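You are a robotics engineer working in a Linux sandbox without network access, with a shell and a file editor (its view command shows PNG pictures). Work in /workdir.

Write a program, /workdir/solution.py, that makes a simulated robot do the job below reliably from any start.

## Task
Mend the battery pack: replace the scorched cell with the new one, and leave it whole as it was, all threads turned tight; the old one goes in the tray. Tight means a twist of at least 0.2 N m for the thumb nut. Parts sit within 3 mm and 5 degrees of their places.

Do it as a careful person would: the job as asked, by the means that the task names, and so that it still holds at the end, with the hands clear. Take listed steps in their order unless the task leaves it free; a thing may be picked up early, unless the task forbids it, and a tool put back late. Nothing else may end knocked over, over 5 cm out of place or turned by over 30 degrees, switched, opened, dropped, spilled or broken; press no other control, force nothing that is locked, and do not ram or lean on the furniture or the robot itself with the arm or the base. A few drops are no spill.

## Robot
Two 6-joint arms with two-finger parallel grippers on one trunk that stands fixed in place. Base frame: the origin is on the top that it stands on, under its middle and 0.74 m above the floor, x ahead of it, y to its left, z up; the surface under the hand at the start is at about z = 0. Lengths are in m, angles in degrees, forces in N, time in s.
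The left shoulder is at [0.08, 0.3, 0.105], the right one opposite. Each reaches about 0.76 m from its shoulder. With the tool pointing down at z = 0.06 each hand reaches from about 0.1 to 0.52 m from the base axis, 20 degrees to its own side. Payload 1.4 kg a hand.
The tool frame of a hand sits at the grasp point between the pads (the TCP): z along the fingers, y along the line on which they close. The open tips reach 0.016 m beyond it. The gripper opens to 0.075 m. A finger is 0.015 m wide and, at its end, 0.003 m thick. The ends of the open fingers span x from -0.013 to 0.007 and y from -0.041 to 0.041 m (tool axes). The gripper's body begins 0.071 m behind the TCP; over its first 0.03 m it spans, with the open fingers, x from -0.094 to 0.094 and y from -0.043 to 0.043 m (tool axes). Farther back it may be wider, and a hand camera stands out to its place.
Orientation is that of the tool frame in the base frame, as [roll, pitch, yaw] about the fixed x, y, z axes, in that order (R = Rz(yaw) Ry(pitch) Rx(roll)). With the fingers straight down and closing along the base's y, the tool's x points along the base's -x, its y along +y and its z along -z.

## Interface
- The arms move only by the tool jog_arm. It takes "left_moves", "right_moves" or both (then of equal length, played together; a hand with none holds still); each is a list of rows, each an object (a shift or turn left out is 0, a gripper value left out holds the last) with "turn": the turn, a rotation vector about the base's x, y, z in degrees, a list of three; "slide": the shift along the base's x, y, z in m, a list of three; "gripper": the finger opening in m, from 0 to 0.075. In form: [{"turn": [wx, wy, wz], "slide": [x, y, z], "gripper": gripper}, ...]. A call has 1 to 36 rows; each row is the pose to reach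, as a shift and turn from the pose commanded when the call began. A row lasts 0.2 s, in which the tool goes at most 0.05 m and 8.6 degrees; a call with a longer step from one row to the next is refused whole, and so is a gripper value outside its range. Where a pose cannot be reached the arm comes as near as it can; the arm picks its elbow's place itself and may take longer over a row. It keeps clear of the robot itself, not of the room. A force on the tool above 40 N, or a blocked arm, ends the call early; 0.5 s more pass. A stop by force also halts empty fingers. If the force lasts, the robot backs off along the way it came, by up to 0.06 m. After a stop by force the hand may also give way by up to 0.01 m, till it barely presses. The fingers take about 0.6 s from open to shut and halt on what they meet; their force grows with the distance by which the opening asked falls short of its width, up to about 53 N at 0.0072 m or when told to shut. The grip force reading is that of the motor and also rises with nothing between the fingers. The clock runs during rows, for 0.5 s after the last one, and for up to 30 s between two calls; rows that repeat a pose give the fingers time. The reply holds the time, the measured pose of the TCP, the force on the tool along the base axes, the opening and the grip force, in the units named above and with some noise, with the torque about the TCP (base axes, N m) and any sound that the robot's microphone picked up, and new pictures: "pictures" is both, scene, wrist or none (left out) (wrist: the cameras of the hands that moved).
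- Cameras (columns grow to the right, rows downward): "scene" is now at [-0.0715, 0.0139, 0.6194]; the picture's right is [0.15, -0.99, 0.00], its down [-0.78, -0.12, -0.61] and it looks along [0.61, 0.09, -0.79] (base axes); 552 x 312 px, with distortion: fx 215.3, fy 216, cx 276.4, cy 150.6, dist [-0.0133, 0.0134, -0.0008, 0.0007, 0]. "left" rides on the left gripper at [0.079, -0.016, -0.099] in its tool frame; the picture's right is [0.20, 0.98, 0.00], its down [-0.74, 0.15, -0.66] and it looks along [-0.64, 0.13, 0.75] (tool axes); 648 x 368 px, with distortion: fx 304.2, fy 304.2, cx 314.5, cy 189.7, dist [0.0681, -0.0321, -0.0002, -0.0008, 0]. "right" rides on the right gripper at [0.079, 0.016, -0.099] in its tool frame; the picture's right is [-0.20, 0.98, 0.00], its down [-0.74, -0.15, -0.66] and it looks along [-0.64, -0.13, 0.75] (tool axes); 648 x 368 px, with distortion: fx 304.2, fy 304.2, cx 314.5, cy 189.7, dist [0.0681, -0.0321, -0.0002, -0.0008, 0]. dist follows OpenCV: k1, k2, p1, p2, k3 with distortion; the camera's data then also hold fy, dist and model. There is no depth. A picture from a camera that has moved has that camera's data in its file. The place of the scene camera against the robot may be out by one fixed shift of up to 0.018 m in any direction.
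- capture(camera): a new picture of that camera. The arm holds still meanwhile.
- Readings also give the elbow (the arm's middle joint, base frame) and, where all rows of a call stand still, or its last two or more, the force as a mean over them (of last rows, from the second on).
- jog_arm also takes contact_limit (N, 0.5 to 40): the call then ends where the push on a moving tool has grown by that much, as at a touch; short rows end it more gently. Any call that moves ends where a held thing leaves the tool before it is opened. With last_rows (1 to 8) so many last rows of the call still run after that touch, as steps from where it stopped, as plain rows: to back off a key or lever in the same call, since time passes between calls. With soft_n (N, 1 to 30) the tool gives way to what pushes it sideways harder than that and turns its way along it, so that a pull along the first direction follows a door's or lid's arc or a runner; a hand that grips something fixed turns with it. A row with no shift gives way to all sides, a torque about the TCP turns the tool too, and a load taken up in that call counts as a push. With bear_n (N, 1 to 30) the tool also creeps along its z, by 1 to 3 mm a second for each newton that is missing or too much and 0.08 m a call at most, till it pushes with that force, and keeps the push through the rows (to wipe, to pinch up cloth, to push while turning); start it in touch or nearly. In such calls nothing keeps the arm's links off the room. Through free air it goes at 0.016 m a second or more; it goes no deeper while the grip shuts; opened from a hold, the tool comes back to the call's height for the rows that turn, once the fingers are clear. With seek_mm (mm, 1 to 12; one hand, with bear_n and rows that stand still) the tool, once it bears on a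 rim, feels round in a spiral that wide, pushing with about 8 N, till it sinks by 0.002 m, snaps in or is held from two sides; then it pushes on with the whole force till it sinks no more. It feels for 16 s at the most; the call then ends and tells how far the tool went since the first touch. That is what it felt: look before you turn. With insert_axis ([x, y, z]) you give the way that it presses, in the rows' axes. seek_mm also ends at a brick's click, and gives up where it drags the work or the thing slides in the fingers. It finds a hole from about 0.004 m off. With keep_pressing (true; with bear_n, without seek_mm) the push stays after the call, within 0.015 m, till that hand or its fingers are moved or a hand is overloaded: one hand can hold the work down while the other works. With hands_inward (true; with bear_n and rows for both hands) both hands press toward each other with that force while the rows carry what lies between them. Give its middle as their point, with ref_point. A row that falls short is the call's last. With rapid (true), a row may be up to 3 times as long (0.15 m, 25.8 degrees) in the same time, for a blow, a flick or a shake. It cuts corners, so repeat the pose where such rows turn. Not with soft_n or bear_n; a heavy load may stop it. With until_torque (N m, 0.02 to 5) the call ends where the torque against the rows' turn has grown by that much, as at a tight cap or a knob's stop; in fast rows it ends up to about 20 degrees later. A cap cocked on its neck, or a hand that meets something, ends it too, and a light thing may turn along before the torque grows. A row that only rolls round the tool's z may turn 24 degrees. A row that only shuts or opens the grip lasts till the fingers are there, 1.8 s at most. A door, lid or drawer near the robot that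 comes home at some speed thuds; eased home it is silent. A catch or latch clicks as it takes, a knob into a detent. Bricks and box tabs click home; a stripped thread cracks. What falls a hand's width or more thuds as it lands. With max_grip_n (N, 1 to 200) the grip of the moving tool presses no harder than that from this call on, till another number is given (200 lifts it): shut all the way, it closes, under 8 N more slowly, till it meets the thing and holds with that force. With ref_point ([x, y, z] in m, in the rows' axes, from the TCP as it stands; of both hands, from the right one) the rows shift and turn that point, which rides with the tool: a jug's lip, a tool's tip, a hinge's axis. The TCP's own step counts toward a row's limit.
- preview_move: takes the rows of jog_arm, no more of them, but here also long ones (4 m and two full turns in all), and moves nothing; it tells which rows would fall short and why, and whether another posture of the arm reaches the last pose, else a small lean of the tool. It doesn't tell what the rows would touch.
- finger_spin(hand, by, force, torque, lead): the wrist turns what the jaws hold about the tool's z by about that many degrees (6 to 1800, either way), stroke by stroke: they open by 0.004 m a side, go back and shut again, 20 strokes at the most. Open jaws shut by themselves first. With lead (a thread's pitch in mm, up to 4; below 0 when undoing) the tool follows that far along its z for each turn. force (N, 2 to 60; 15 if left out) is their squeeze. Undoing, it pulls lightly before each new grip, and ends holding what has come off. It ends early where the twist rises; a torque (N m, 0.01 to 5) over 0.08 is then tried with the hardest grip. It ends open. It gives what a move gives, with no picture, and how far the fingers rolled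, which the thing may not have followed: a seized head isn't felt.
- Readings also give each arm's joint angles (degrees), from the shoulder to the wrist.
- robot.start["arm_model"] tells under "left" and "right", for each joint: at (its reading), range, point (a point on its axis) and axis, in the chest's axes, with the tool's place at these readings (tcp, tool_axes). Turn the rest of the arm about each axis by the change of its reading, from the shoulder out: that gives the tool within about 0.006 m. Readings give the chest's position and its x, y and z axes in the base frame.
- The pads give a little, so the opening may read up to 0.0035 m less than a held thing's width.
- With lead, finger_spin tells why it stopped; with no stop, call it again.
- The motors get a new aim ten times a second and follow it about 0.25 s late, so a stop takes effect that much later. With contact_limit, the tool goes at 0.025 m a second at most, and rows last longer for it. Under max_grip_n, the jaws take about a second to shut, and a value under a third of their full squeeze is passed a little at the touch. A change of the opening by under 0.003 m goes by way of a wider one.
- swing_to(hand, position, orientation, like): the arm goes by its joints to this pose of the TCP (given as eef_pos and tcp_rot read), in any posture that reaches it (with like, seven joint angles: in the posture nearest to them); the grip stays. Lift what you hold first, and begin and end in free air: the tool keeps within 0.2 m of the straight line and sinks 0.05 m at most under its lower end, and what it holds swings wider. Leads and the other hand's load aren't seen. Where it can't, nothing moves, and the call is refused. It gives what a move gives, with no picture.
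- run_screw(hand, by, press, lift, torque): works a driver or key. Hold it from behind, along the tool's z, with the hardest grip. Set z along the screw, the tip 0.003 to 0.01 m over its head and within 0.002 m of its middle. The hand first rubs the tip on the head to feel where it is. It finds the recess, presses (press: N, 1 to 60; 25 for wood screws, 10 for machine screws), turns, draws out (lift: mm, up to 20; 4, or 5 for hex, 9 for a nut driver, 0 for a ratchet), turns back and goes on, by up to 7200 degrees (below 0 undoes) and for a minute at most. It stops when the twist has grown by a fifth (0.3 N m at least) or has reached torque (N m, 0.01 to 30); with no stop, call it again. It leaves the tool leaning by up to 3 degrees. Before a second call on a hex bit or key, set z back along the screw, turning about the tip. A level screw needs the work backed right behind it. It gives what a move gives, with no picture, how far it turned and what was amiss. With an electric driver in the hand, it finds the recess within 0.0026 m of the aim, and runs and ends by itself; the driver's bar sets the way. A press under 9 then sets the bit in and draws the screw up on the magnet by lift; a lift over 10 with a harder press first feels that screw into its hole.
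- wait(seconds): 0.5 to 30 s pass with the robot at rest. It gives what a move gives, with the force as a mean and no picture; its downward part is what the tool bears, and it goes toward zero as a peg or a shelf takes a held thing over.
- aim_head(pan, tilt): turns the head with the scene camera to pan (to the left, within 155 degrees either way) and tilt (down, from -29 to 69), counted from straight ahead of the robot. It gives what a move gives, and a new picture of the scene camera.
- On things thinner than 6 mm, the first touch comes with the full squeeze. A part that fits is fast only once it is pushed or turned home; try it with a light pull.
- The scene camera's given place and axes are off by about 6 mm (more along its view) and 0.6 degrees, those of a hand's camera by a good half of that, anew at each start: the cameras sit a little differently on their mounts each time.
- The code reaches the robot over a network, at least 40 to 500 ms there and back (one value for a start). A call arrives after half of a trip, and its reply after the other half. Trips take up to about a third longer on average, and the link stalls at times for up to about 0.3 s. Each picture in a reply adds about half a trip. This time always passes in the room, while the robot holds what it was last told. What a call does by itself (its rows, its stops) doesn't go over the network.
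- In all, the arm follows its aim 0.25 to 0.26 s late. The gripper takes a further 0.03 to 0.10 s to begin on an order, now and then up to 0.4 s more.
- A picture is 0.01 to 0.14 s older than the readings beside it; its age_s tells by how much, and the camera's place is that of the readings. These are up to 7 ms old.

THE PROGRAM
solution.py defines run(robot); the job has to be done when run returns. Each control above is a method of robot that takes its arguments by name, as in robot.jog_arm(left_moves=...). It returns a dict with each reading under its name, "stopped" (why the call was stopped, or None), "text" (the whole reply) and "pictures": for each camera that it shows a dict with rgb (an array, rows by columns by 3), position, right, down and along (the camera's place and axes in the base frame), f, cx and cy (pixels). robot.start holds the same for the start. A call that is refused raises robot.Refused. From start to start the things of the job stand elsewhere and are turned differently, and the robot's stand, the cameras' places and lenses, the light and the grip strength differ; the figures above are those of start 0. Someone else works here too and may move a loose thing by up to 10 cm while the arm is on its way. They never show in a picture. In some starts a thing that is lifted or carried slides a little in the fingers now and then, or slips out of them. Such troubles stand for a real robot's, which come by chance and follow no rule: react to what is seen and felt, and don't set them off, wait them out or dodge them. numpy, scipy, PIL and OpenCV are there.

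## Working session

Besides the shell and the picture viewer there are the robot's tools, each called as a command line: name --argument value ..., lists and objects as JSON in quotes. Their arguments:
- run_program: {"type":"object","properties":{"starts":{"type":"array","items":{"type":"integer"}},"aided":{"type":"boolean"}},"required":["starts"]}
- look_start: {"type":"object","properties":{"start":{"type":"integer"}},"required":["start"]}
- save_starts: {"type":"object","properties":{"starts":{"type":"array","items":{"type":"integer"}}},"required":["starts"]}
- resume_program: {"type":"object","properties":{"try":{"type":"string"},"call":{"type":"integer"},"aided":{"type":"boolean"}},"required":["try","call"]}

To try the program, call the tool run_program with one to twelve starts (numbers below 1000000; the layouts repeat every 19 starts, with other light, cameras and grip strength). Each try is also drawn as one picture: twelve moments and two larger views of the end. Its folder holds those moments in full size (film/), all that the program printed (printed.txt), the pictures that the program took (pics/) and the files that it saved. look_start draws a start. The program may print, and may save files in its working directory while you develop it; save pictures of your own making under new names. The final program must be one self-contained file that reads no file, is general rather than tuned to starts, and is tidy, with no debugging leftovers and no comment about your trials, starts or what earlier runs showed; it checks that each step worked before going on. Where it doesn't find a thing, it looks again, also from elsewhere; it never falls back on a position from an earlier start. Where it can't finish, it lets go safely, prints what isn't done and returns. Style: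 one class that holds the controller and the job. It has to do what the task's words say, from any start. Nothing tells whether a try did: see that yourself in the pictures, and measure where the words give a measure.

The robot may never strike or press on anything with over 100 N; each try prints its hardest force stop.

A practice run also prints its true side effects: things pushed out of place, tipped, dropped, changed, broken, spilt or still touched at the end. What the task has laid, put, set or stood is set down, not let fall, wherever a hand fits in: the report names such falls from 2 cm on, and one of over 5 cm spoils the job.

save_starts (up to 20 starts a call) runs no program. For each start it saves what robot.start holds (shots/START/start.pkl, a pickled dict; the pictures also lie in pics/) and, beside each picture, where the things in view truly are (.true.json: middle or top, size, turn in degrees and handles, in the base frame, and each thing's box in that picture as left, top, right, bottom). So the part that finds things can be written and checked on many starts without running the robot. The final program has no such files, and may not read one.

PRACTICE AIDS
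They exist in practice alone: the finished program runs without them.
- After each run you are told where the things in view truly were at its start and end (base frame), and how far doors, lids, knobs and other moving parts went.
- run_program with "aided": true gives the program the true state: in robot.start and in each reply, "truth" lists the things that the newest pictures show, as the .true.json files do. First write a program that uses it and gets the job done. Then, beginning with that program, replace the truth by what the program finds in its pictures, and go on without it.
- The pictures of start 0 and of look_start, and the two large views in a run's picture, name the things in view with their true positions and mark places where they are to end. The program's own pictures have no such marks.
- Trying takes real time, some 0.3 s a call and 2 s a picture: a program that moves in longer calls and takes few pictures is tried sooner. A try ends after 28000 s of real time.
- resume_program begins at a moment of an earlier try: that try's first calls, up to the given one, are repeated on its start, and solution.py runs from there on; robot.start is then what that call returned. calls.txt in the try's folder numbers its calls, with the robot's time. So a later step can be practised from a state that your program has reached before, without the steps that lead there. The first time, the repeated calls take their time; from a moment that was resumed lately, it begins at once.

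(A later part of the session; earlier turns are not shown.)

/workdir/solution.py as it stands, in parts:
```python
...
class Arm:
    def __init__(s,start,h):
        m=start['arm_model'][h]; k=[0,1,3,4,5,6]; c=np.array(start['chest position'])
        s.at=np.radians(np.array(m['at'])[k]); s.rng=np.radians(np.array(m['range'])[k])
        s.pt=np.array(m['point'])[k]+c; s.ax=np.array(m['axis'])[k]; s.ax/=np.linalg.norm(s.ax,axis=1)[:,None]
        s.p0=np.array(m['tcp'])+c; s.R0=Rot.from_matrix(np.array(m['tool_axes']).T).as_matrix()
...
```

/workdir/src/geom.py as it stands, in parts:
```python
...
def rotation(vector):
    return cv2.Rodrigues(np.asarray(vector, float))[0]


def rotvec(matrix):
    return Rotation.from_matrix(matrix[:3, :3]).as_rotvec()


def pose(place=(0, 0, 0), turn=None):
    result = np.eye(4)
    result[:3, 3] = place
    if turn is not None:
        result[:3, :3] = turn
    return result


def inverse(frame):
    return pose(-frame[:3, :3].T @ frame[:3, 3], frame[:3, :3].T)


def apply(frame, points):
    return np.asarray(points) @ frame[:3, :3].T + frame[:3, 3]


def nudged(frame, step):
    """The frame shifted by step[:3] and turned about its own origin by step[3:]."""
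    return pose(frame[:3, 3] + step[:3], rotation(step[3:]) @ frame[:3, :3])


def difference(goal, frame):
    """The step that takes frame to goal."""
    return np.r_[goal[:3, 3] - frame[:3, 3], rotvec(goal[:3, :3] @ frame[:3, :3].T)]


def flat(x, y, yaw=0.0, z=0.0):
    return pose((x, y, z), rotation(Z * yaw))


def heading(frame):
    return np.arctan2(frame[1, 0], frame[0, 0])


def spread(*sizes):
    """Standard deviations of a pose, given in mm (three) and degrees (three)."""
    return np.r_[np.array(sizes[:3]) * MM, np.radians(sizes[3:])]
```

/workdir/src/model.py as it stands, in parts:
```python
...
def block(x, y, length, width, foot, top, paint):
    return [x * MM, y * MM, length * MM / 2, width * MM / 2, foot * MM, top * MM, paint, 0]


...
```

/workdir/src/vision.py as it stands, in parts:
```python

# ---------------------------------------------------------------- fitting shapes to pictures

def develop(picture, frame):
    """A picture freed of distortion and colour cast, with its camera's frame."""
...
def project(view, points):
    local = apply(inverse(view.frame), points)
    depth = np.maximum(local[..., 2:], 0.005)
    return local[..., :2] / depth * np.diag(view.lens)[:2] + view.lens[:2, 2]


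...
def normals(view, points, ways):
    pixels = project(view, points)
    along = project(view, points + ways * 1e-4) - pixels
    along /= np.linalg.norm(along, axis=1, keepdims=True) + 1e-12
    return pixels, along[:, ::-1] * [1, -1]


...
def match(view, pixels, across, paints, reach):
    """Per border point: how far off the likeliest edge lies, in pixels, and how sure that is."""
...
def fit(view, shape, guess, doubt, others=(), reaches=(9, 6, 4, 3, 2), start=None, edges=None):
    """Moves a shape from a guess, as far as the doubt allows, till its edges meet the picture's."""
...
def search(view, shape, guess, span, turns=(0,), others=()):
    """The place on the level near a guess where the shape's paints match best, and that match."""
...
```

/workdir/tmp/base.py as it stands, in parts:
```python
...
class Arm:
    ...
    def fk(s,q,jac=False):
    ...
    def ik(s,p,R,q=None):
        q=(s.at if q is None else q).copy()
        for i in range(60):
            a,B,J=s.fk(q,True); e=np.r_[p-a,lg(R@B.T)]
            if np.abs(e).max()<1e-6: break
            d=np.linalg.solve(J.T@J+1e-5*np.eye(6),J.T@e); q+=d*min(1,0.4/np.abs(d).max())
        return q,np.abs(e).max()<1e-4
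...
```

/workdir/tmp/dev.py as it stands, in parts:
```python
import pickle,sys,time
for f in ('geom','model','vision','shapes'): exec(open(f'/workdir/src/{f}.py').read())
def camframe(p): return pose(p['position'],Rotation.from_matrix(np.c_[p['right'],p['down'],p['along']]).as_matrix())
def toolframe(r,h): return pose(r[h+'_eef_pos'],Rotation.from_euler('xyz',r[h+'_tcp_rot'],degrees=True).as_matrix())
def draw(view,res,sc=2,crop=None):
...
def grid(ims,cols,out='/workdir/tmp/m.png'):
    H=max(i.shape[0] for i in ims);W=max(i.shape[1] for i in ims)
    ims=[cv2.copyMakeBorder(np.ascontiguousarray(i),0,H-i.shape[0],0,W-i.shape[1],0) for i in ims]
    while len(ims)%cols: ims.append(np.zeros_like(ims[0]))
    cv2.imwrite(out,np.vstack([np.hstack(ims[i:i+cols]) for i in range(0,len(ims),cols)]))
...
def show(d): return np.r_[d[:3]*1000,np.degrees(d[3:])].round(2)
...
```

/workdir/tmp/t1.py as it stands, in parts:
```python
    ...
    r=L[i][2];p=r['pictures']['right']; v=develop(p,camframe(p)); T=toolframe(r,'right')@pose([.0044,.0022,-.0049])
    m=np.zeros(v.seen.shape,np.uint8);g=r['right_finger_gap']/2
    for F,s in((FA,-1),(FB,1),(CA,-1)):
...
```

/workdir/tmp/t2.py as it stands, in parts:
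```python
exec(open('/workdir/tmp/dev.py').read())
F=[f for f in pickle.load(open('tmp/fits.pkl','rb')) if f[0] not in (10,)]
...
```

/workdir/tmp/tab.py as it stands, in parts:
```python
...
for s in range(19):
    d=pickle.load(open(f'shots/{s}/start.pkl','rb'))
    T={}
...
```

```bash
cd /workdir; cat > tmp/t4.py <<'E'
import sys,pickle,numpy as np; sys.path.insert(0,'tmp'); import kin
from scipy.spatial.transform import Rotation as Rot
np.set_printoptions(precision=2,suppress=True,linewidth=170,floatmode='fixed',sign=' ')
L=pickle.load(open('runs/004_start16/log.pkl','rb')); A=kin.Arm(L[0][2],'right'); pq=None
for i,(n,k,r,c) in enumerate(L[:57]):
    if c is None: continue
    q,_=A.ik(np.array(r['right_eef_pos']),Rot.from_euler('xyz',r['right_tcp_rot'],degrees=True).as_matrix()); qc,_=A.ik(*c['right'])
    Jm=A.fk(q,True)[2]; tau=Jm.T@np.r_[r.get('right_mean force',r['right_contact_force']),r['right_ft_torque']]
    if pq is not None and (i<32 or i>40): print('%2d'%i,'dcmd',np.degrees(qc-pq)[:4],'cmd-q',np.degrees(qc-q),'tau',-tau[:4])
    pq=qc
E
python3 tmp/t4.py
```

```text
 2 dcmd [  9.66 -13.24  12.10   1.14] cmd-q [ 0.29 -0.74  0.70 -0.14  0.47  0.79] tau [-0.09  0.16  0.89  0.68]
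 3 dcmd [ 1.96 -6.19  6.16  0.03] cmd-q [ 0.43 -0.67  0.86 -0.34  0.47  0.63] tau [ 0.08  0.18  0.73  0.39]
 4 dcmd [-1.96  6.02  0.84 -6.86] cmd-q [-0.18  0.56  0.35 -0.35  0.45 -0.28] tau [-0.16  0.32  0.16 -0.24]
 5 dcmd [13.96  7.13 -7.94  0.81] cmd-q [ 0.33  0.71 -0.84  0.44  0.74  0.52] tau [ 0.12 -0.25 -1.28 -0.93]
 6 dcmd [-30.31  -9.81  10.68  -0.87] cmd-q [-0.04 -0.57  0.42 -0.34  0.21 -0.24] tau [-0.05 -0.14  0.36  0.45]
 7 dcmd [25.24  1.27 -5.83  4.56] cmd-q [ 0.26 -0.09 -0.05  0.06  0.31 -0.44] tau [ 0.30 -0.39 -1.47 -0.84]
 8 dcmd [ 8.71 -0.21  0.22 -0.00] cmd-q [ 0.22 -0.22  0.14  0.19  0.16 -0.28] tau [ 0.41  0.09  0.36  0.19]
 9 dcmd [-17.61   1.65  -1.71   0.06] cmd-q [-0.25 -0.39  0.21  0.05 -0.07  0.45] tau [-0.11 -0.14  0.32  0.44]
10 dcmd [-14.65 -10.55  10.05   0.50] cmd-q [-0.27 -0.14  0.17  0.19 -0.17  0.23] tau [ 0.15  0.14  0.60  0.39]
11 dcmd [20.02 -3.79  3.12  0.67] cmd-q [ 0.24 -0.51  0.31  0.37  0.15 -0.46] tau [ 0.10  0.16  0.74  0.37]
12 dcmd [  0.00   1.74  16.94 -18.68] cmd-q [-0.24  0.20  0.64 -0.14  0.14 -0.54] tau [ 0.12  0.36  0.73  0.13]
13 dcmd [12.96  6.57 -5.75 -0.82] cmd-q [ 0.17  0.14 -0.88  0.39  0.37  0.27] tau [ 0.12 -0.37 -1.20 -0.76]
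14 dcmd [-28.80 -10.11   8.51   1.60] cmd-q [-0.79 -0.24  0.11  0.51 -0.15 -0.99] tau [-0.20  0.21  0.72  0.48]
15 dcmd [ 15.84   1.79 -19.70  17.91] cmd-q [-0.33  0.64 -1.03  0.42  0.09 -0.23] tau [ 0.15 -0.22 -1.12 -0.59]
16 dcmd [ -5.37  14.34 -13.17  -1.17] cmd-q [-0.60  0.69 -0.65 -0.01  0.10 -0.80] tau [-0.23 -0.03 -0.97 -0.84]
17 dcmd [-0.05  0.21 -0.22  0.01] cmd-q [-0.43  0.75 -0.96  0.12  0.03 -0.73] tau [-0.10 -0.38 -1.30 -0.76]
18 dcmd [-0.04  0.21 -0.22  0.01] cmd-q [-0.35  0.80 -1.14  0.16  0.06 -0.55] tau [-0.06 -0.35 -1.23 -0.76]
19 dcmd [-0.04  0.21 -0.22  0.01] cmd-q [-0.37  0.63 -0.87  0.14  0.03 -0.57] tau [-0.18 -0.29 -1.19 -0.76]
20 dcmd [-0.04  0.21 -0.23  0.01] cmd-q [-0.45  0.61 -0.74  0.13 -0.00 -0.65] tau [-0.13 -0.26 -0.96 -0.55]
21 dcmd [-0.09  0.43 -0.45  0.03] cmd-q [-0.38  0.61 -0.76  0.15 -0.00 -0.58] tau [-0.31 -0.39 -1.33 -0.78]
22 dcmd [-0.09  0.43 -0.46  0.03] cmd-q [-0.35  0.67 -0.71  0.26  0.04 -0.55] tau [-0.20 -0.33 -1.16 -0.70]
23 dcmd [ 0.04 -0.21  0.23 -0.02] cmd-q [-0.29  0.37 -0.40  0.16  0.07 -0.49] tau [-0.22 -0.17 -0.75 -0.49]
24 dcmd [ 0.04 -0.21  0.23 -0.02] cmd-q [-0.18  0.24 -0.22  0.20  0.04 -0.38] tau [-0.15  0.01  0.04  0.04]
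25 dcmd [ 0.04 -0.21  0.23 -0.01] cmd-q [-0.14  0.03  0.00  0.19  0.04 -0.34] tau [-0.07  0.02 -0.06 -0.06]
26 dcmd [ 0.04 -0.21  0.23 -0.01] cmd-q [-0.12 -0.17  0.24  0.15  0.04 -0.32] tau [ 0.01  0.18  0.67  0.39]
27 dcmd [ 0.09 -0.43  0.45 -0.03] cmd-q [-0.07 -0.49  0.58  0.00 -0.03 -0.27] tau [-0.04  0.18  1.05  0.76]
28 dcmd [ 0.09 -0.42  0.45 -0.02] cmd-q [-0.07 -0.46  0.42 -0.06  0.03 -0.17] tau [ 0.08  0.15  0.96  0.68]
29 dcmd [ 0.20  0.05 -0.05  0.00] cmd-q [ 0.05 -0.41  0.35 -0.03  0.03  0.05] tau [ 0.13  0.02  0.40  0.34]
30 dcmd [ 0.20  0.05 -0.05  0.00] cmd-q [ 0.24 -0.36  0.30 -0.03  0.03  0.24] tau [ 0.13  0.12  0.56  0.44]
31 dcmd [ 0.20  0.05 -0.05  0.00] cmd-q [ 0.25 -0.29  0.20 -0.00  0.03  0.35] tau [ 0.15  0.24  1.05  0.72]
41 dcmd [-0.00  0.01 -0.24  0.23] cmd-q [-0.27 -0.42  0.09  0.11 -0.04 -0.47] tau [-0.06 -0.16 -0.03  0.11]
42 dcmd [-0.00  0.01 -0.24  0.23] cmd-q [-0.27 -0.40 -0.14  0.22 -0.01 -0.47] tau [-0.18 -0.17 -0.08  0.17]
43 dcmd [-0.00  0.01 -0.24  0.23] cmd-q [-0.11 -0.38 -0.42  0.49 -0.01 -0.31] tau [-0.16 -0.11 -0.20  0.01]
44 dcmd [-0.00  0.01 -0.24  0.23] cmd-q [-0.12 -0.31 -0.65  0.45  0.05 -0.32] tau [-0.02 -0.25 -0.11  0.19]
45 dcmd [-0.00  0.03 -0.49  0.46] cmd-q [-0.16 -0.33 -0.67  0.37 -0.01 -0.36] tau [-0.14 -0.40 -0.68 -0.15]
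46 dcmd [-0.00  0.03 -0.49  0.46] cmd-q [-0.11 -0.35 -0.74  0.46 -0.01 -0.31] tau [-0.09 -0.44 -0.55 -0.03]
47 dcmd [ 0.00 -0.02  0.25 -0.23] cmd-q [-0.13 -0.30 -0.55  0.31 -0.04 -0.32] tau [-0.08 -0.25 -0.21  0.09]
48 dcmd [ 0.00 -0.02  0.24 -0.23] cmd-q [-0.12 -0.34 -0.26  0.06 -0.04 -0.32] tau [-0.17 -0.19 -0.05  0.17]
49 dcmd [ 0.00 -0.01  0.24 -0.23] cmd-q [-0.12 -0.36 -0.03 -0.12  0.05 -0.32] tau [ 0.04 -0.19 -0.13  0.07]
50 dcmd [ 0.00 -0.01  0.24 -0.23] cmd-q [-0.13 -0.31  0.17 -0.27  0.02 -0.33] tau [ 0.06  0.03  0.44  0.30]
51 dcmd [ 0.00 -0.03  0.48 -0.46] cmd-q [-0.16 -0.36  0.64 -0.50 -0.04 -0.36] tau [-0.04  0.24  0.68  0.36]
52 dcmd [ 0.00 -0.02  0.48 -0.46] cmd-q [-0.16 -0.37  0.78 -0.64 -0.04 -0.36] tau [-0.04  0.30  0.89  0.45]
53 dcmd [ 0.00  0.00  0.00  0.00] cmd-q [-0.09 -0.41  0.79 -0.69 -0.01 -0.29] tau [-0.03  0.17  0.49  0.27]
54 dcmd [ 0.00  0.00  0.00  0.00] cmd-q [-0.14 -0.40  0.76 -0.67 -0.01 -0.34] tau [-0.00  0.11  0.28  0.12]
55 dcmd [ 0.00  0.00  0.00  0.00] cmd-q [-0.17 -0.24  0.40 -0.38 -0.04 -0.37] tau [-0.03  0.25  0.95  0.58]
56 dcmd [ 0.00  0.00  0.00  0.00] cmd-q [-0.10 -0.29  0.41 -0.44 -0.01 -0.30] tau [-0.08  0.05  0.24  0.13]
```

```bash
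cd /workdir; cat > tmp/t5.py <<'E'
exec(open('/workdir/tmp/dev.py').read())
L=pickle.load(open('runs/004_start16/log.pkl','rb'))
V=np.array([[[-40,-1.4,-24],[-2.9,0.1,15.7],[6.6,0,16],[6.6,-2.8,16],[6.6,-7,-11.2],[6,-23.3,-47]],
            [[-40,1.4,-24],[-2.9,0,15.7],[7,0,16],[7,2.8,16],[7.1,7.9,-10.7],[6.5,25.9,-52.3]]])
CAM=pose([0.0789,0.0163,-0.0992],Rotation.from_matrix(np.array([[-0.2035,0.979,0.001],[-0.7383,-0.1527,-0.6569],[-0.643,-0.134,0.754]]).T).as_matrix())
SEG=[(0,1,30),(1,2,5),(3,4,16),(4,5,24)]
def edges(V,gap,m=1):
    P=[];W=[];C=[]
    for f,s in enumerate((-1,1)):
        for a,b,n in SEG:
            t=np.linspace(.12,.88,n)[:,None]; A,B=V[f,a]*MM,V[f,b]*MM
            P.append((A+t*(B-A)+[0,s*gap/2,0])*[1,m,1]); W.append(np.tile((B-A)/np.linalg.norm(B-A)*[1,m,1]*s*m,(n,1)))
    P=np.vstack(P)
    return Record(points=P,ways=np.vstack(W),paints=np.array([[TABLE],[BLACK]]).repeat(len(P),1))
T=pose([.0044,.0022,-.0049])
views=[(develop(L[i][2]['pictures']['right'],CAM),L[i][2]['right_finger_gap']) for i in (2,14,10,53,54,55)]
V0=V.copy()
for it,reach in enumerate((6,4,3,2,2)):
    H=np.diag(np.tile([1/1.0**2,1/1.0**2,1/1.0**2],12)); g=H@(V0-V).ravel()
    for v,gap in views:
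        e=edges(V,gap); px,ac=normals(v,apply(T,e.points),e.ways); off,sure=match(v,px,ac,e.paints,reach)
        Jm=np.stack([((project(v,apply(T,edges(V+0.01*d.reshape(V.shape),gap).points))-px)*ac).sum(1)/0.01 for d in np.eye(V.size)],1)
        w=sure*(np.abs(off)<reach-.5)/0.5**2
        H+=Jm.T@(w[:,None]*Jm); g+=Jm.T@(w*off)
        if it==4: print(gap,(sure>.15).mean().round(2),np.median(np.abs(off[sure>.15])).round(2))
    V=V+np.linalg.solve(H,g).reshape(V.shape)
print(V.round(1).tolist())
res=[];ims=[]
for s in range(19):
    r=pickle.load(open(f'shots/{s}/start.pkl','rb'))
    for h,m in(('right',1),('left',-1)):
        p=r['pictures'][h]; v=develop(p,inverse(toolframe(r,h))@camframe(p)); e=edges(V,r[h+'_finger_gap'],m)
        f=fit(v,None,np.eye(4),spread(4,4,4,.4,.4,.4),edges=e,reaches=(26,18,12,8,5,3,2,2))
        d=show(difference(f.frame,np.eye(4))); res.append(np.r_[d,f.support]); print(s,h,d,round(f.support,2),end='   ' if m==1 else '\n')
        if f.support<0.7: ims.append(draw(v,[f],0.8))
res=np.array(res);ok=res[:,6]>.6;print(res[ok].mean(0),res[ok].std(0))
if ims: grid(ims[:6],3)
E
python3 tmp/t5.py
```

```text
0.0748 0.63 0.28
0.0748 0.47 0.27
0.0748 0.67 0.23
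0.0502 0.66 0.32
0.0249 0.34 0.3
0.0181 0.37 0.2
[[[-39.7, -2.1, -24.2], [-4.2, -0.6, 14.3], [6.6, -1.3, 15.3], [5.6, -2.3, 15.9], [6.0, -7.1, -11.4], [5.5, -22.7, -47.3]], [[-40.2, 3.3, -23.7], [-3.4, -0.5, 19.2], [7.0, 0.8, 16.2], [5.0, 3.2, 15.6], [7.5, 6.2, -11.0], [7.7, 24.5, -52.9]]]
0 right [-4.62 -5.41 -1.59  0.01  0.03  0.01] 0.08   0 left [-2.61  1.68  4.85  0.14 -0.07 -0.06] 0.19
1 right [ 0.97  2.58 -3.   -0.02 -0.    0.02] 0.09   1 left [-4.82  3.16 -1.69  0.21  0.02 -0.11] 0.17
2 right [ 1.51  4.05  0.67  0.24 -0.11 -0.12] 0.13   2 left [-1.47 -9.48 -1.07  0.01  0.01  0.05] 0.07
3 right [-8.86  0.68 -3.99 -0.01 -0.   -0.04] 0.07   3 left [-7.49  2.73 -2.2   0.01  0.01  0.  ] 0.07
4 right [-6.31 -1.51 -0.07 -0.05  0.03 -0.02] 0.12   4 left [-9.49  4.56 -3.32  0.    0.02  0.  ] 0.09
5 right [-1.55 -1.6   2.98 -0.09 -0.04  0.06] 0.15   5 left [-3.54 -1.93 -4.09  0.12 -0.01 -0.07] 0.31
6 right [ 1.66  1.57 -1.68 -0.11  0.02  0.05] 0.16   6 left [-5.79 -4.89 -0.53  0.08  0.09  0.01] 0.13
7 right [-4.96 -3.45  0.19  0.06 -0.02  0.01] 0.11   7 left [-1.42  5.34 -0.01  0.01  0.01 -0.03] 0.02
8 right [ 0.99  0.21  0.46  0.01 -0.03  0.02] 0.13   8 left [-7.39  4.24 -0.42  0.02  0.02 -0.03] 0.16
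9 right [-8.13 -5.67  4.88 -0.03  0.05  0.03] 0.4   9 left [-10.43   3.92  -2.14   0.03   0.03   0.02] 0.07
10 right [-4.71 -3.64  3.89 -0.05  0.03  0.03] 0.27   10 left [-2.32  1.39  0.73  0.03  0.03 -0.03] 0.14
11 right [-3.73 -1.84  2.06 -0.2  -0.03  0.12] 0.24   11 left [-6.12  2.09 -4.21 -0.07  0.04  0.04] 0.03
12 right [-10.14  -5.83  -2.14   0.    -0.01  -0.01] 0.09   12 left [ 0.48 -8.3  -1.55  0.03  0.01  0.02] 0.03
13 right [-3.57 -2.18 -0.7  -0.03 -0.02  0.07] 0.07   13 left [-6.89  2.78 -2.61 -0.03  0.03  0.02] 0.02
14 right [-2.04 -0.02  6.69  0.03 -0.02 -0.02] 0.17   14 left [-4.18  6.58 -1.46  0.02  0.01 -0.02] 0.02
15 right [ 0.74 -0.16  3.03 -0.06 -0.08  0.08] 0.41   15 left [-7.17  4.72 -2.81  0.    0.01 -0.  ] 0.07
16 right [-1.56 -2.26  4.68 -0.01  0.07 -0.06] 0.41   16 left [-4.19  5.49 -2.32  0.03  0.03 -0.02] 0.03
17 right [ 1.1  -0.64 -0.25  0.29 -0.1  -0.11] 0.14   17 left [-1.62  0.52 -3.12  0.1  -0.02 -0.09] 0.07
18 right [ 2.73  6.86 -0.7   0.01 -0.01 -0.04] 0.15   18 left [-3.38  3.15  2.81  0.12 -0.08 -0.07] 0.27
[nan nan nan nan nan nan nan] [nan nan nan nan nan nan nan]/workdir/tmp/t5.py:36: RuntimeWarning: Mean of empty slice.
  res=np.array(res);ok=res[:,6]>.6;print(res[ok].mean(0),res[ok].std(0))
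numpy/_core/_methods.py:136: RuntimeWarning: invalid value encountered in divide
  ret = um.true_divide(
numpy/_core/_methods.py:222: RuntimeWarning: Degrees of freedom <= 0 for slice
  ret = _var(a, axis=axis, dtype=dtype, out=out, ddof=ddof,
numpy/_core/_methods.py:180: RuntimeWarning: invalid value encountered in divide
  arrmean = um.true_divide(arrmean, div, out=arrmean,
numpy/_core/_methods.py:211: RuntimeWarning: invalid value encountered in divide
  ret = um.true_divide(
```

```bash
cd /workdir; sed -i 's/\*\[1,m,1\]\*s\*m,(n,1)/*[1,m,1]*-s*m,(n,1)/' tmp/t5.py; python3 tmp/t5.py
```

```text
0.0748 1.0 0.08
0.0748 0.77 0.06
0.0748 1.0 0.07
0.0502 1.0 0.27
0.0249 1.0 0.13
0.0181 1.0 0.06
[[[-40.1, -1.0, -23.9], [-5.2, 0.3, 14.8], [6.6, -0.3, 16.1], [6.5, -3.3, 16.1], [6.5, -7.8, -10.5], [6.2, -23.0, -47.1]], [[-40.3, 1.8, -23.7], [-5.1, -0.7, 13.9], [7.0, -0.3, 16.2], [7.2, 2.6, 16.0], [7.8, 7.4, -11.3], [8.1, 24.9, -52.7]]]
0 right [ 4.95 -0.61 -3.84 -0.63  0.19  0.35] 1.0   0 left [ 1.09 -1.13 -1.11  0.52 -0.14 -0.16] 0.88
1 right [-6.2  -1.03  4.44 -0.62  0.04  0.19] 1.0   1 left [-4.41  2.52 -2.3   0.62 -0.05 -0.38] 0.75
2 right [-0.56  1.03 -2.06 -0.49 -0.08  0.29] 0.96   2 left [-1.41  1.97 -2.46  0.66 -0.4  -0.26] 1.0
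3 right [ 4.62 -0.39 -7.76 -0.18 -0.11  0.32] 0.99   3 left [ 1.43 -2.15  0.81  0.65 -0.05 -0.32] 1.0
4 right [-2.17  1.45 -4.05 -0.27 -0.28  0.23] 0.8   4 left [ 0.48 -0.32 -0.21  0.64 -0.19 -0.44] 1.0
5 right [-0.41 -2.62 -2.24 -0.07 -0.07  0.17] 0.97   5 left [-3.4  -2.11 -3.93  0.25  0.04 -0.18] 0.97
6 right [-0.12  0.76  1.49 -0.45 -0.02  0.46] 0.86   6 left [ 0.58  0.71  0.27  0.56 -0.27 -0.38] 1.0
7 right [-4.89 -3.2   0.55 -0.08 -0.19  0.17] 0.89   7 left [-4.26 -4.4  -2.56  0.37 -0.12 -0.19] 0.99
8 right [-1.82  0.2  -1.44 -0.52 -0.04  0.46] 0.99   8 left [-2.08 -2.89 -0.26  0.45 -0.02 -0.24] 1.0
9 right [-4.74 -3.1   0.4  -0.12  0.18  0.24] 0.97   9 left [ 1.45 -0.92 -1.32  0.72  0.09 -0.5 ] 0.99
10 right [-1.2  -0.96 -1.24 -0.33  0.15  0.23] 0.99   10 left [ 0.8   2.32 -2.27  0.44 -0.28 -0.32] 1.0
11 right [-3.22 -1.09  1.27 -0.65 -0.16  0.39] 0.79   11 left [-3.68 -4.64  1.53  0.81 -0.18 -0.35] 0.99
12 right [-1.24 -0.93 -3.44 -0.57 -0.14  0.4 ] 0.89   12 left [ 2.33  4.48 -1.79  0.06 -0.19 -0.04] 0.95
13 right [-2.99 -1.47 -0.77 -0.54 -0.02  0.25] 0.83   13 left [-2.99 -3.4  -0.69  0.5  -0.1  -0.23] 1.0
14 right [-4.5   0.29  5.02 -0.45 -0.09  0.23] 0.79   14 left [-0.29 -0.01  1.55  0.44 -0.12 -0.08] 1.0
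15 right [ 2.34  1.32 -0.75 -0.84  0.17  0.47] 1.0   15 left [ 2.42 -0.07 -8.28  0.32 -0.25 -0.13] 1.0
16 right [ 4.64  2.3  -4.89  0.01 -0.01 -0.  ] 1.0   16 left [ 3.91 -0.92 -2.24  0.57  0.07 -0.35] 1.0
17 right [-0.09 -0.93 -0.64 -0.6  -0.23  0.44] 0.93   17 left [-3.85  3.15 -2.75  0.33 -0.26 -0.31] 1.0
18 right [-3.33 -1.09 -2.35 -0.54  0.03  0.36] 0.83   18 left [ 0.05  0.48 -2.56  0.47 -0.18 -0.21] 0.91
[-0.86 -0.46 -1.39  0.04 -0.09  0.02  0.95] [2.89 2.04 2.62 0.5  0.14 0.31 0.07]
```

```bash
cd /workdir; cat >> tmp/t5.py <<'E'
print('joint')
G=[[(v,g,1) for v,g in views]]; Ts=[T]
for s in range(19):
    r=pickle.load(open(f'shots/{s}/start.pkl','rb'))
    for h,m in(('right',1),('left',-1)):
        if s==16 and m==1: continue
        p=r['pictures'][h]; v=develop(p,inverse(toolframe(r,h))@camframe(p)); G.append([(v,r[h+'_finger_gap'],m)])
        Ts.append(fit(v,None,np.eye(4),spread(4,4,4,.4,.4,.4),edges=edges(V,r[h+'_finger_gap'],m),reaches=(26,18,12,8,5,3,2,2)).frame)
n=V.size
for it in range(6):
    N=n+6*len(G); H=np.zeros((N,N)); g=np.zeros(N)
    H[:n,:n]=np.eye(n)/3**2; g[:n]=(V0-V).ravel()/3**2
    for k in range(5):
        for c,sg in((0,1),(1,-1),(2,1)):
            a=np.zeros(N); a[k*3+c]=1; a[18+k*3+c]=-sg; w=1/(0.1 if k in(2,3) else 0.5)**2
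            H+=w*np.outer(a,a); g-=w*a*(a[:n]@V.ravel())
    for k,grp in enumerate(G):
        ix=np.r_[:n,n+6*k:n+6*k+6]; B=np.diag(spread(2.7,2.7,2.7,.25,.25,.25)**-2); H[np.ix_(ix[n:],ix[n:])]+=B; g[ix[n:]]+=B@difference(np.eye(4),Ts[k])
        for v,gap,m in grp:
            e=edges(V,gap,m); T=Ts[k]; px,ac=normals(v,apply(T,e.points),e.ways); off,sure=match(v,px,ac,e.paints,2)
            Jm=np.stack([((project(v,apply(T,edges(V+0.01*d.reshape(V.shape),gap,m).points))-px)*ac).sum(1)/0.01 for d in np.eye(V.size)]+[((project(v,apply(nudged(T,1e-5*d),e.points))-px)*ac).sum(1)/1e-5 for d in np.eye(6)],1)
            w=sure*(np.abs(off)<1.2)/0.8**2
            H[np.ix_(ix,ix)]+=Jm.T@(w[:,None]*Jm); g[ix]+=Jm.T@(w*off)
    d=np.linalg.solve(H,g); V=V+d[:n].reshape(V.shape); Ts=[nudged(T,d[n+6*k:n+6*k+6]) for k,T in enumerate(Ts)]
print(V.round(1).tolist()); D=np.array([show(difference(T,np.eye(4))) for T in Ts]); print(D[0],D.mean(0),D.std(0))
E
python3 tmp/t5.py | tail -3
```

```text
joint
[[[-39.6, -1.3, -23.7], [-5.8, 0.6, 13.5], [7.6, -0.2, 16.0], [6.3, -2.6, 15.8], [6.5, -7.4, -11.8], [6.7, -22.7, -49.0]], [[-39.6, 1.4, -23.7], [-6.5, -0.5, 12.4], [7.6, 0.2, 16.0], [6.2, 2.6, 15.8], [6.2, 7.5, -11.9], [6.6, 25.2, -54.6]]]
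[ 5.18  2.08 -3.74  0.47  0.12 -0.35] [-0.12 -0.46 -0.25  0.03  0.    0.01] [2.88 2.03 2.61 0.21 0.13 0.12]
```

```bash
cd /workdir; cat > src/shapes.py <<'E'


# Shapes are in the pack's frame: origin on the bench under its middle, x from the red end on.
SLOTS = (np.arange(6) - 2.5) * 23
POSTS = (-82, 82)
BASE = [block(0, 0, 195.4, 51.8, 0, 6, BLACK), block(0, 0, 143, 24.7, 6, 29.5, BLACK),
        block(-94, 0, 4, 44, 6, 6.2, RED)] + [rod(x, 0, 12.8, 6, 60.3, METAL) for x in POSTS]
STUDS = [rod(x, 0, 5, 60.3, 94, METAL) for x in POSTS]
SPACER = [block(0, 0, 179, 26.7, 60.3, 73, ORANGE)]
BOARD = [block(0, 0, 181.3, 26.7, 73, 75, GREEN), block(0, 3, 43.8, 16.5, 75, 87.6, BLACK),
         block(-54.1, 2.5, 12.7, 12.7, 75, 83.6, RED), block(54.1, 2.5, 12.7, 12.7, 75, 83.6, BLACK)] \
    + [rod(x, 2.5, 5, 83.6, 85, METAL) for x in (-54.1, 54.1)] \
    + [block(x, -9, 33, 5, 75, 75.2, METAL) for x in (-23, 23)] \
    + [block(x, y, 6, 4, 75, 76, BLACK) for x in (-34.7, 34.7) for y in (-0.9, 7.1)]
NUTS = [rod(x, 0, 25.2, 79.7, 89.3, METAL) for x in POSTS]
CELLS = [rod(x, 0, 18, 29.5, 71, SLEEVE) for x in SLOTS]

# A finger's outline in the tool's frame, y counted outward from its pad, and the hand's bulk.
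FINGER = np.array([[-39.6, 1.35, -23.7], [-6.1, -0.55, 13], [7.6, 0.2, 16], [6.25, 2.6, 15.8],
                   [6.35, 7.45, -11.85], [6.6, 24, -51.8]]) * MM
FINGER_ROOT = np.array([[-85, 4, -70], [-85, 26, -70], [7, 4, -63], [7, 26, -63]]) * MM
CARRIAGE = np.array([[x, y, z] for x in (10, -40) for y in (-24, 38) for z in (-64, -70)]) * MM
E
cat > src/kin.py <<'E'


# ---------------------------------------------------------------- the arm's geometry

SHOULDER, UPPER_ARM, FOREARM, WRIST = 0.02, 0.264, np.array([0.245, 0, 0.06]), 0.0706
HAND = np.array([0.044, 0, 0.1697])
LIMITS = np.radians([[-145, -85, 8, -85.5, -85, -114], [145, 115, 170, 85.5, 85, 114]])
FRICTION = np.radians([0.28, 0.5, 0.65, 0.38, 0.15, 0.3])
PLAY = np.radians([0.5, 0.25, 0.25, 0.3, 0.35, 0.45])


def forward(foot, joints):
    """The tool's frame, and per joint its axis and a point on that."""
    turn = rotation(Z * joints[0])
    pitches = np.cumsum(joints[1:4]) - [0, np.pi / 2, np.pi / 2]
    links = [turn @ rotation(Y * pitch) for pitch in pitches]
    points = foot + np.cumsum([0 * X, turn @ X * SHOULDER, links[0] @ Z * UPPER_ARM,
                               links[1] @ FOREARM, links[2] @ X * WRIST, 0 * X], axis=0)
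    hand = links[2] @ rotation(Z * joints[4]) @ rotation(Y * np.pi / 2) @ rotation(Z * joints[5])
    axes = np.array([Z, turn @ Y, turn @ Y, turn @ Y, links[2] @ Z, hand @ Z])
    return pose(points[-1] + hand @ HAND, hand), axes, points


def backward(foot, tool):
    """The joint angles for a tool frame; NaN beyond the arm's length."""
    wrist = tool[:3, 3] - tool[:3, :3] @ HAND - foot
    turn = np.arctan2(wrist[1], wrist[0])
    rest = rotation(-Z * turn) @ tool[:3, :3] @ rotation(-Y * np.pi / 2)
    pitch = np.arctan2(-rest[2, 0], rest[0, 0])
    out = np.hypot(*wrist[:2]) - SHOULDER - WRIST * np.cos(pitch)
    up = wrist[2] + WRIST * np.sin(pitch)
    lower = np.linalg.norm(FOREARM)
    cosine = (out ** 2 + up ** 2 - UPPER_ARM ** 2 - lower ** 2) / (2 * UPPER_ARM * lower)
    bend = np.arccos(cosine) if abs(cosine) < 1 else np.nan
    shoulder = np.arctan2(out, up) - np.arctan2(lower * np.sin(bend), UPPER_ARM + lower * np.cos(bend))
    elbow = bend + np.arctan2(FOREARM[2], FOREARM[0])
    return np.array([turn, shoulder, elbow, pitch - shoulder - elbow + np.pi / 2,
                     np.arcsin(rest[1, 0].clip(-1, 1)), np.arctan2(-rest[1, 2], rest[1, 1])])


def slack(joints):
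    """How far the joints are from their nearest end, in degrees."""
    room = np.minimum(joints - LIMITS[0], LIMITS[1] - joints)
    return -99.0 if np.isnan(room).any() else np.degrees(room.min())


def downward(place, yaw, lean=0.0):
    """A tool frame, fingers down, whose camera looks along yaw; lean swings the fingers that way."""
    return pose(place, rotation(Z * yaw) @ rotation(Y * (np.pi - lean)))
E
cat > tmp/t6.py <<'E'
exec(open('/workdir/tmp/dev.py').read()); exec(open('src/kin.py').read())
L=pickle.load(open('runs/004_start16/log.pkl','rb'))+[(0,0,pickle.load(open('shots/8/start.pkl','rb')),0)]
for i in (0,5,8,10,13,58,-1):
  for h,s in(('left',1),('right',-1)):
    r=L[i][2];T=toolframe(r,h);foot=np.array([0.06,0.3*s,0.105]);q=backward(foot,T)
    if h=='right' or i in(58,): print(np.degrees(q),r[h+'_joint angles'],show(difference(forward(foot,q)[0],T)))
E
python3 tmp/t6.py; sed -i "s/for f in ('geom','model','vision','shapes')/for f in ('geom','kin','model','shapes','vision')/" tmp/dev.py
```

```text
[ 0.42 25.52 73.6  81.68  0.41  0.82] [0.4, 25.5, 0.0, 73.6, 81.7, 89.6, 0.8] [-0.  0. -0. -0.  0.  0.]
[26.64  9.04 95.95 74.69  0.74 30.44] [26.6, 9.1, 0.0, 95.9, 74.7, 89.3, 30.4] [ 0.  0. -0.  0.  0. -0.]
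[ 30.37   1.24 100.02  78.63   0.16 -55.13] [30.4, 1.3, 0.0, 100.0, 78.6, 89.8, -55.1] [-0. -0.  0. -0.  0. -0.]
[ -1.36  -7.76 108.34  79.19  -0.17  82.14] [-1.3, -7.8, 0.0, 108.4, 79.2, 90.2, 82.1] [ 0.  0. -0.  0. -0.  0.]
[ 31.17  -3.5  123.7   60.15   0.37  35.07] [31.2, -3.5, 0.0, 123.7, 60.2, 89.7, 35.1] [ 0.  0.  0.  0. -0. -0.]
[-30.86  -1.18  97.44  70.74 -14.53  46.81] [31.1, -1.1, 0.0, 97.4, 70.7, 75.5, -46.7] [-0.  0. -0.  0.  0.  0.]
[32.27 13.53 86.18 79.99  0.29 32.17] [32.3, 13.6, 0.0, 86.2, 79.9, 89.7, 32.1] [ 0.  0.  0.  0.  0. -0.]
[  0.73 -21.36 111.22  61.04   0.1    0.73] [0.7, -21.3, 0.0, 111.2, 61.1, 89.9, 0.7] [-0.  0.  0. -0.  0.  0.]
```

```bash
cd /workdir; cat > src/ctrl.py <<'E'


def finger_edges(gap):
    """The outline of both fingers' ends as the hand's camera sees it, in the tool's frame."""
    points, ways = [], []
    for side in (-1, 1):
        corners = (FINGER + [0, gap / 2, 0]) * [1, side, 1]
        for first, count in ((0, 30), (1, 5), (3, 16), (4, 24)):
            span = corners[first + 1] - corners[first]
            points.append(corners[first] + np.linspace(0.12, 0.88, count)[:, None] * span)
            ways.append(np.tile(-side * span / np.linalg.norm(span), (count, 1)))
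    points = np.vstack(points)
    return Record(points=points, ways=np.vstack(ways),
                  paints=np.repeat([[TABLE], [BLACK]], len(points), 1))


class Trouble(Exception):
    """A step that can't be done as things stand."""


class PackMender:
    """Drives one arm, by sight of its hand camera, through the exchange of the cell."""

    def __init__(self, robot):
        self.robot = robot
        self.reply = robot.start
        self.pack = None
        self.use("right")

    # ------------------------------------------------------------ the arm

    def use(self, side):
        """Takes this arm as the working one, knowing nothing yet of its errors."""
        self.side = side
        self.foot = np.array(self.reply["chest position"]) + [0.06, 0.3 if side == "left" else -0.3, 0]
        self.offsets, self.play = np.zeros(6), np.zeros(6)
        self.doubt = np.diag(np.r_[np.radians([0.01, 2, 2, 2, 2, 3]), 0.05, 0.05, 0.5] ** 2)
        self.mount, self.mount_doubt = None, np.diag(spread(4, 4, 4, 0.4, 0.4, 0.4) ** 2)

    def call(self, control, **arguments):
        self.reply = getattr(self.robot, control)(**arguments)
        return self.reply

    def reading(self, name):
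        return self.reply[f"{self.side}_{name}"]

    def read_tool(self):
        return pose(self.reading("eef_pos"),
                    Rotation.from_euler("xyz", self.reading("tcp_rot"), degrees=True).as_matrix())

    def joints(self):
        return backward(self.foot, self.read_tool())

    def tool(self):
        """Where the tool truly is, as far as the pictures have told."""
        return forward(self.foot, self.joints() + self.offsets + self.play)[0]

    def joints_for(self, tool):
        return backward(self.foot, tool) - self.offsets - self.play

    def reaches(self, *tools, margin=0.0):
        return all(slack(self.joints_for(tool)) > margin for tool in tools)

    def follow(self, path, grip=None, **options):
        """Plays joint angles as rows, each led by the joints' friction; the last row eases off."""
        now = self.joints()
        path = np.array(path)
        steps = np.diff(path, axis=0, prepend=[now])
        lead = FRICTION * np.tanh(steps * len(path) ** 0.5 / np.radians(0.12))
        aims = list(path + lead) + [path[-1] + lead[-1], path[-1]]
        start = forward(self.foot, now)[0]
        shifts = np.array([difference(forward(self.foot, aim)[0], start) for aim in aims])
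        done = np.zeros(6)
        for first in range(0, len(shifts), 36):
            rows = []
            for shift in shifts[first:first + 36]:
                turn = rotvec(rotation(shift[3:]) @ rotation(done[3:]).T)
                rows.append({"slide": (shift[:3] - done[:3]).tolist(), "turn": np.degrees(turn).tolist()})
                if grip is not None:
                    rows[-1]["gripper"] = grip
            done = shift
            self.call("jog_arm", **{f"{self.side}_moves": rows}, **options)
            if self.reply["stopped"]:
                return False
        return True

    def move(self, *goals, pace=0.025, swing=False, **options):
        """Takes the tool through these frames: on straight lines, or with swing by the joints."""
        path, tool = [], self.tool()
        for goal in goals:
            if not self.reaches(goal, margin=-2):
                raise Trouble("a place is out of the arm's reach")
            step = difference(goal, tool)
            begin, end = self.joints_for(tool), self.joints_for(goal)
            count = max(np.linalg.norm(step[:3]) / pace, np.linalg.norm(step[3:]) / np.radians(6), 1)
            line = [self.joints_for(nudged(tool, step * k)) for k in np.linspace(0, 1, int(np.ceil(count)) + 1)[1:]]
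            if swing or min(map(slack, line)) < -2 or np.abs(np.diff([begin] + line, axis=0)).max() > 0.4:
                arc = [forward(self.foot, q)[0] for q in np.linspace(begin, end, 13)]
                steps = np.array([difference(b, a) for a, b in zip(arc, arc[1:])])
                count = 12 * max(np.linalg.norm(steps[:, :3], axis=1).max() / pace,
                                 np.linalg.norm(steps[:, 3:], axis=1).max() / np.radians(6), 1 / 12)
                line = list(np.linspace(begin, end, int(np.ceil(count)) + 1)[1:])
            path += line
            tool = goal
        return self.follow(path, **options)

    def settle(self, goal, within=0.7 * MM, tries=3):
        """Works off what friction has left between the tool and its goal."""
        for _ in range(tries):
            miss = difference(goal, self.tool())
            if np.linalg.norm(miss[:3]) < within and np.linalg.norm(miss[3:]) < within / 0.08:
                break
            self.move(goal)

    def grip(self, width, force=200):
        self.call("jog_arm", **{f"{self.side}_moves": [{"gripper": width}] * 2}, max_grip_n=force)
        return self.reading("finger_gap")

    # ------------------------------------------------------------ the hand's camera

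    def look(self, calibrate=False):
        """A picture of the hand's camera, with the fingers masked out."""
        picture = self.call("capture", camera=self.side)["pictures"][self.side]
        gap = self.reading("finger_gap")
        if self.mount is None:
            self.mount = inverse(self.read_tool()) @ camera_frame(picture)
        view = develop(picture, self.mount)
        if calibrate:
            self.calibrate(view, gap)
        hidden = np.zeros(view.seen.shape, np.uint8)
        mirror = -1 if self.side == "left" else 1
        hulls = [(hull + [0, gap / 2, 0]) * [1, side, 1] for side in (-1, 1)
                 for hull in (FINGER[:5], np.vstack([FINGER[[0, 4, 5]], FINGER_ROOT]))]
        for hull in hulls + [(CARRIAGE - [0, gap / 2, 0]) * [1, mirror, 1]]:
            cv2.fillConvexPoly(hidden, cv2.convexHull(np.rint(project(view, hull)).astype(np.int32)), 1)
        view.seen &= cv2.dilate(hidden, np.ones((3, 3))) == 0
        view.frame = self.tool() @ self.mount
        return view

    def calibrate(self, view, gap):
        """Learns from the fingers' outline how the camera sits on the hand."""
        found = fit(view, None, np.eye(4), self.mount_doubt, edges=finger_edges(gap),
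                    reaches=(26, 18, 12, 8, 5, 3, 2, 2))
        if found.support > 0.6:
            self.mount = view.frame = inverse(found.frame) @ self.mount
            self.mount_doubt = np.linalg.inv(np.linalg.inv(self.mount_doubt) + found.certainty)

    def register(self, view, found):
        """Kalman step: a fit of the pack corrects the joints' offsets and the pack's place."""
        joints = self.joints()
        seen = inverse(view.frame) @ found.frame
        state = np.zeros(15)
        prior = np.zeros((15, 15))
        prior[:9, :9], prior[9:, 9:] = self.doubt, np.diag(PLAY ** 2)
        noise = np.linalg.inv(found.certainty + np.diag(spread(20, 20, 20, 9, 9, 9) ** -2))
        for _ in range(3):
            tool, axes, points = forward(self.foot, joints + self.offsets + state[:6] + state[9:])
            pack = nudged(self.pack, np.r_[state[6:8], 0, 0, 0, state[8]])
            turns = -np.vstack([np.cross(axes, pack[:3, 3] - points).T, axes.T])
            slopes = np.hstack([turns, np.eye(6)[:, [0, 1, 5]], turns])
            miss = difference(tool @ self.mount @ seen, pack) + slopes @ state
            gain = prior @ slopes.T @ np.linalg.inv(slopes @ prior @ slopes.T + noise)
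            state = gain @ miss
        self.doubt = (prior - gain @ slopes @ prior)[:9, :9]
        self.offsets, self.play = self.offsets + state[:6], state[9:]
        self.pack = nudged(self.pack, np.r_[state[6:8], 0, 0, 0, state[8]])
        view.frame = self.tool() @ self.mount

    def unsettle(self, shift, turn):
        """The pack may have moved by about so much."""
        self.doubt[6:, 6:] += np.diag([shift, shift, np.radians(turn)]) ** 2
E
cat >> src/vision.py <<'E'


def camera_frame(picture):
    axes = np.stack([picture["right"], picture["down"], picture["along"]], 1)
    return pose(picture["position"], Rotation.from_matrix(axes).as_matrix())
E
cat > src/devbase.py <<'E'


import pickle, time, os
np.set_printoptions(precision=2, suppress=True, linewidth=200)
def show(d): return np.r_[d[:3]*1000,np.degrees(d[3:])].round(1)
class Dev(PackMender):
    def __init__(s, robot):
        s.log=[]; s.views=[]; s.n=0
        super().__init__(robot)
    def call(s, control, **k):
        r=super().call(control, **k); s.n+=1
        extra=[l for l in r['text'].split('\n') if not l.startswith(('left_','right_','chest','head','time_s','taken')) and 'joints allow' not in l and 'truth' not in l[:10]]
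        if extra or r['stopped']: print('   !!',s.n,r['stopped'],extra)
        s.log.append((s.n,control,k,{a:b for a,b in r.items() if a not in('pictures','text')}))
        return r
    def st(s,tag=''):
        t=s.tool(); print('#%d t=%.0f'%(s.n,s.reply['time_s']),tag,'tool',(t[:3,3]*1000).round(1),'F',s.reply.get(s.side+'_mean force',s.reading('contact_force')),s.reading('ft_torque'),'gap',s.reading('finger_gap'),s.reading('grasp_force'))
    def move(s,*g,**k):
        r=super().move(*g,**k); print('#%d'%s.n,'move miss',show(difference(g[-1],s.tool()))); return r
    def look(s,*a,**k):
        v=super().look(*a,**k); p=s.reply['pictures'][s.side]
        s.views.append(dict(n=s.n,pic=dict(p),seen=np.packbits(v.seen),frame=v.frame.copy(),mount=s.mount.copy(),pack=s.pack,joints=s.joints(),gap=s.reading('finger_gap'),side=s.side,truth=s.reply.get('truth'),offsets=s.offsets.copy()))
        return v
    def truth(s,*names):
        for t in s.reply.get('truth',[]):
            if t['name'] in names: print('    truth',t['name'],t['centre'],t['yaw'],t['tilt'])
    def state(s): return {k:v for k,v in s.__dict__.items() if k not in('robot','reply','log','views')}
    def save(s): pickle.dump(dict(log=s.log,views=s.views,state=s.state()),open('log.pkl','wb'))
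    def spot(s,shape,span=0.012,**k):
        v=s.look(**k); shape=np.array(shape)
        st,sc=search(v,shape,s.pack,span,np.radians([-4,0,4]) if span>0.012 else (0,))
        f=fit(v,shape,s.pack,spread(10,10,6,3,3,4),start=st)
        print('#%d'%s.n,'spot',round(sc,2),round(f.support,2),f.count,show(difference(f.frame,s.pack)),end=' ')
        if f.support>0.5: s.register(v,f)
        print('off',np.degrees(s.offsets),'play',np.degrees(s.play),'pack',s.pack[:2,3]*1000,np.degrees(heading(s.pack)).round(1))
        s.truth('pack base'); return v
E
cat > tmp/mk.py <<'E'
# mk.py experiment.py [run dir whose state to embed]
import sys,pickle,base64
s=''.join(open(f'/workdir/src/{f}.py').read() for f in('geom','kin','model','shapes','vision','ctrl','devbase'))
if len(sys.argv)>2:
    st=pickle.load(open(sys.argv[2]+'/log.pkl','rb'))['state']
    s+='\nimport base64\nSTATE=pickle.loads(base64.b64decode(%r))\n'%base64.b64encode(pickle.dumps(st)); print('resume at call',st['n'])
s+=open(sys.argv[1]).read()+'''
def run(robot):
    s=Dev(robot)
    if 'STATE' in globals(): s.__dict__.update(STATE)
    try: job(s)
    except Exception:
        import traceback; print(traceback.format_exc())
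    finally: s.save()
'''
open('/workdir/solution.py','w').write(s)
E
cat > tmp/e1.py <<'E'
def job(s):
    s.pack=flat(0.293,-0.233,np.radians(-94)); ALL=BASE+STUDS+SPACER+BOARD+NUTS+CELLS
    at=lambda x,y,z,yaw: s.pack@downward(np.array([x,y,z])*MM,np.radians(yaw))
    s.look(calibrate=True)
    s.move(downward([0.37,-0.29,0.14],0),at(0,-10,140,90),swing=True)
    s.spot(ALL,0.03,calibrate=True)
    s.move(at(-40,0,135,150),swing=True); s.spot(ALL)
    s.move(at(60,0,135,30),swing=True); s.spot(ALL)
    s.move(at(-82,0,120,90),swing=True,grip=0.04); s.spot(ALL)
    s.move(at(-82,0,108,90)); s.settle(at(-82,0,108,90)); s.spot(ALL)
    s.move(at(-82,0,96,90)); s.settle(at(-82,0,96,90)); s.spot(ALL); s.st()
    s.grip(0,15); s.st('gripped')
    s.call('finger_spin',hand='right',by=-360,lead=-1.0); s.st('spun'); s.unsettle(0.003,3)
    s.spot(ALL); s.truth('thumb nut')
E
python3 tmp/mk.py tmp/e1.py
```

```text
(no output)
```

run_program --starts '[16]' --aided true

```text
start 16: the program ran to its end; ended at 1 s after 1 calls; force stops 0; side effects: none; picture: runs/005_start16/film.png
truly, at the start (base frame, m): pack base middle [0.293, -0.233, 0.047], turned -94.0 degrees; cell middle [0.297, -0.176, 0.038], turned -94.0 degrees; cell middle [0.295, -0.199, 0.038], turned -94.0 degrees; cell middle [0.294, -0.222, 0.038], turned -94.0 degrees; cell middle [0.427, -0.178, 0.033], turned 152.0 degrees; cell middle [0.291, -0.268, 0.038], turned -94.0 degrees; cell middle [0.289, -0.291, 0.038], turned -94.0 degrees; cell spacer middle [0.293, -0.233, 0.067], turned -94.0 degrees; contact board middle [0.293, -0.233, 0.081], turned -94.0 degrees; thumb nut middle [0.299, -0.151, 0.083], turned -94.0 degrees; thumb nut middle [0.288, -0.315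, 0.083], turned -94.0 degrees; scorched cell middle [0.292, -0.245, 0.038], turned -94.0 degrees; pack scrap top [0.339, 0.057, 0.004], turned -45.0 degrees; tray middle [0.339, 0.057, 0.018], turned -45.0 degrees; cell holder middle [0.205, 0.007, 0.012], turned -45.0 degrees; leaflet middle [0.703, -0.17, 0.133], turned -53.0 degrees
truly, at the end (base frame, m): pack base middle [0.293, -0.233, 0.047], turned -94.0 degrees; cell middle [0.297, -0.176, 0.038], turned -94.0 degrees; cell middle [0.295, -0.199, 0.038], turned -94.0 degrees; cell middle [0.294, -0.222, 0.038], turned -94.0 degrees; cell middle [0.427, -0.178, 0.033], turned 152.0 degrees; cell middle [0.291, -0.268, 0.038], turned -94.0 degrees; cell middle [0.289, -0.291, 0.038], turned -94.0 degrees; cell spacer middle [0.293, -0.233, 0.067], turned -94.0 degrees; contact board middle [0.293, -0.233, 0.081], turned -94.0 degrees; thumb nut middle [0.299, -0.151, 0.083], turned -94.0 degrees; thumb nut middle [0.288, -0.315, 0.083], turned -94.0 degrees; scorched cell middle [0.292, -0.245, 0.038], turned -94.0 degrees; pack scrap top [0.339, 0.057, 0.004], turned -45.0 degrees; tray middle [0.339, 0.057, 0.018], turned -45.0 degrees; cell holder middle [0.205, 0.007, 0.012], turned -45.0 degrees; leaflet middle [0.703, -0.17, 0.133], turned -53.0 degrees
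Traceback (most recent call last):
  File "solution.py", line 610, in run
    try: job(s)
         ~~~^^^
  File "solution.py", line 595, in job
    s.look(calibrate=True)
    ~~~~~~^^^^^^^^^^^^^^^^
  File "solution.py", line 576, in look
    v=super().look(*a,**k); p=s.reply['pictures'][s.side]
  File "solution.py", line 508, in look
    gap = self.reading("finger_gap")
  File "solution.py", line 429, in reading
    return self.reply[f"{self.side}_{name}"]
           ~~~~~~~~~~^^^^^^^^^^^^^^^^^^^^^^^
KeyError: 'right_finger_gap'
```

```bash
cd /workdir; d=$(ls -d runs/* | tail -1); head -c 1500 $d/printed.txt
```

```text
Traceback (most recent call last):
  File "solution.py", line 610, in run
    try: job(s)
         ~~~^^^
  File "solution.py", line 595, in job
    s.look(calibrate=True)
    ~~~~~~^^^^^^^^^^^^^^^^
  File "solution.py", line 576, in look
    v=super().look(*a,**k); p=s.reply['pictures'][s.side]
  File "solution.py", line 508, in look
    gap = self.reading("finger_gap")
  File "solution.py", line 429, in reading
    return self.reply[f"{self.side}_{name}"]
           ~~~~~~~~~~^^^^^^^^^^^^^^^^^^^^^^^
KeyError: 'right_finger_gap'
```

```bash
cd /workdir; python3 - <<'E'
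s=open('src/ctrl.py').read()
s=s.replace('''        self.reply = getattr(self.robot, control)(**arguments)
        return self.reply
''','''        self.reply = {**self.reply, **getattr(self.robot, control)(**arguments)}
        return self.reply
''')
open('src/ctrl.py','w').write(s)
s=open('src/devbase.py').read()
s=s.replace("s.reply.get(s.side+'_mean force',s.reading('contact_force'))","s.reading('contact_force')")
open('src/devbase.py','w').write(s)
E
python3 tmp/mk.py tmp/e1.py
```

```text
(no output)
```

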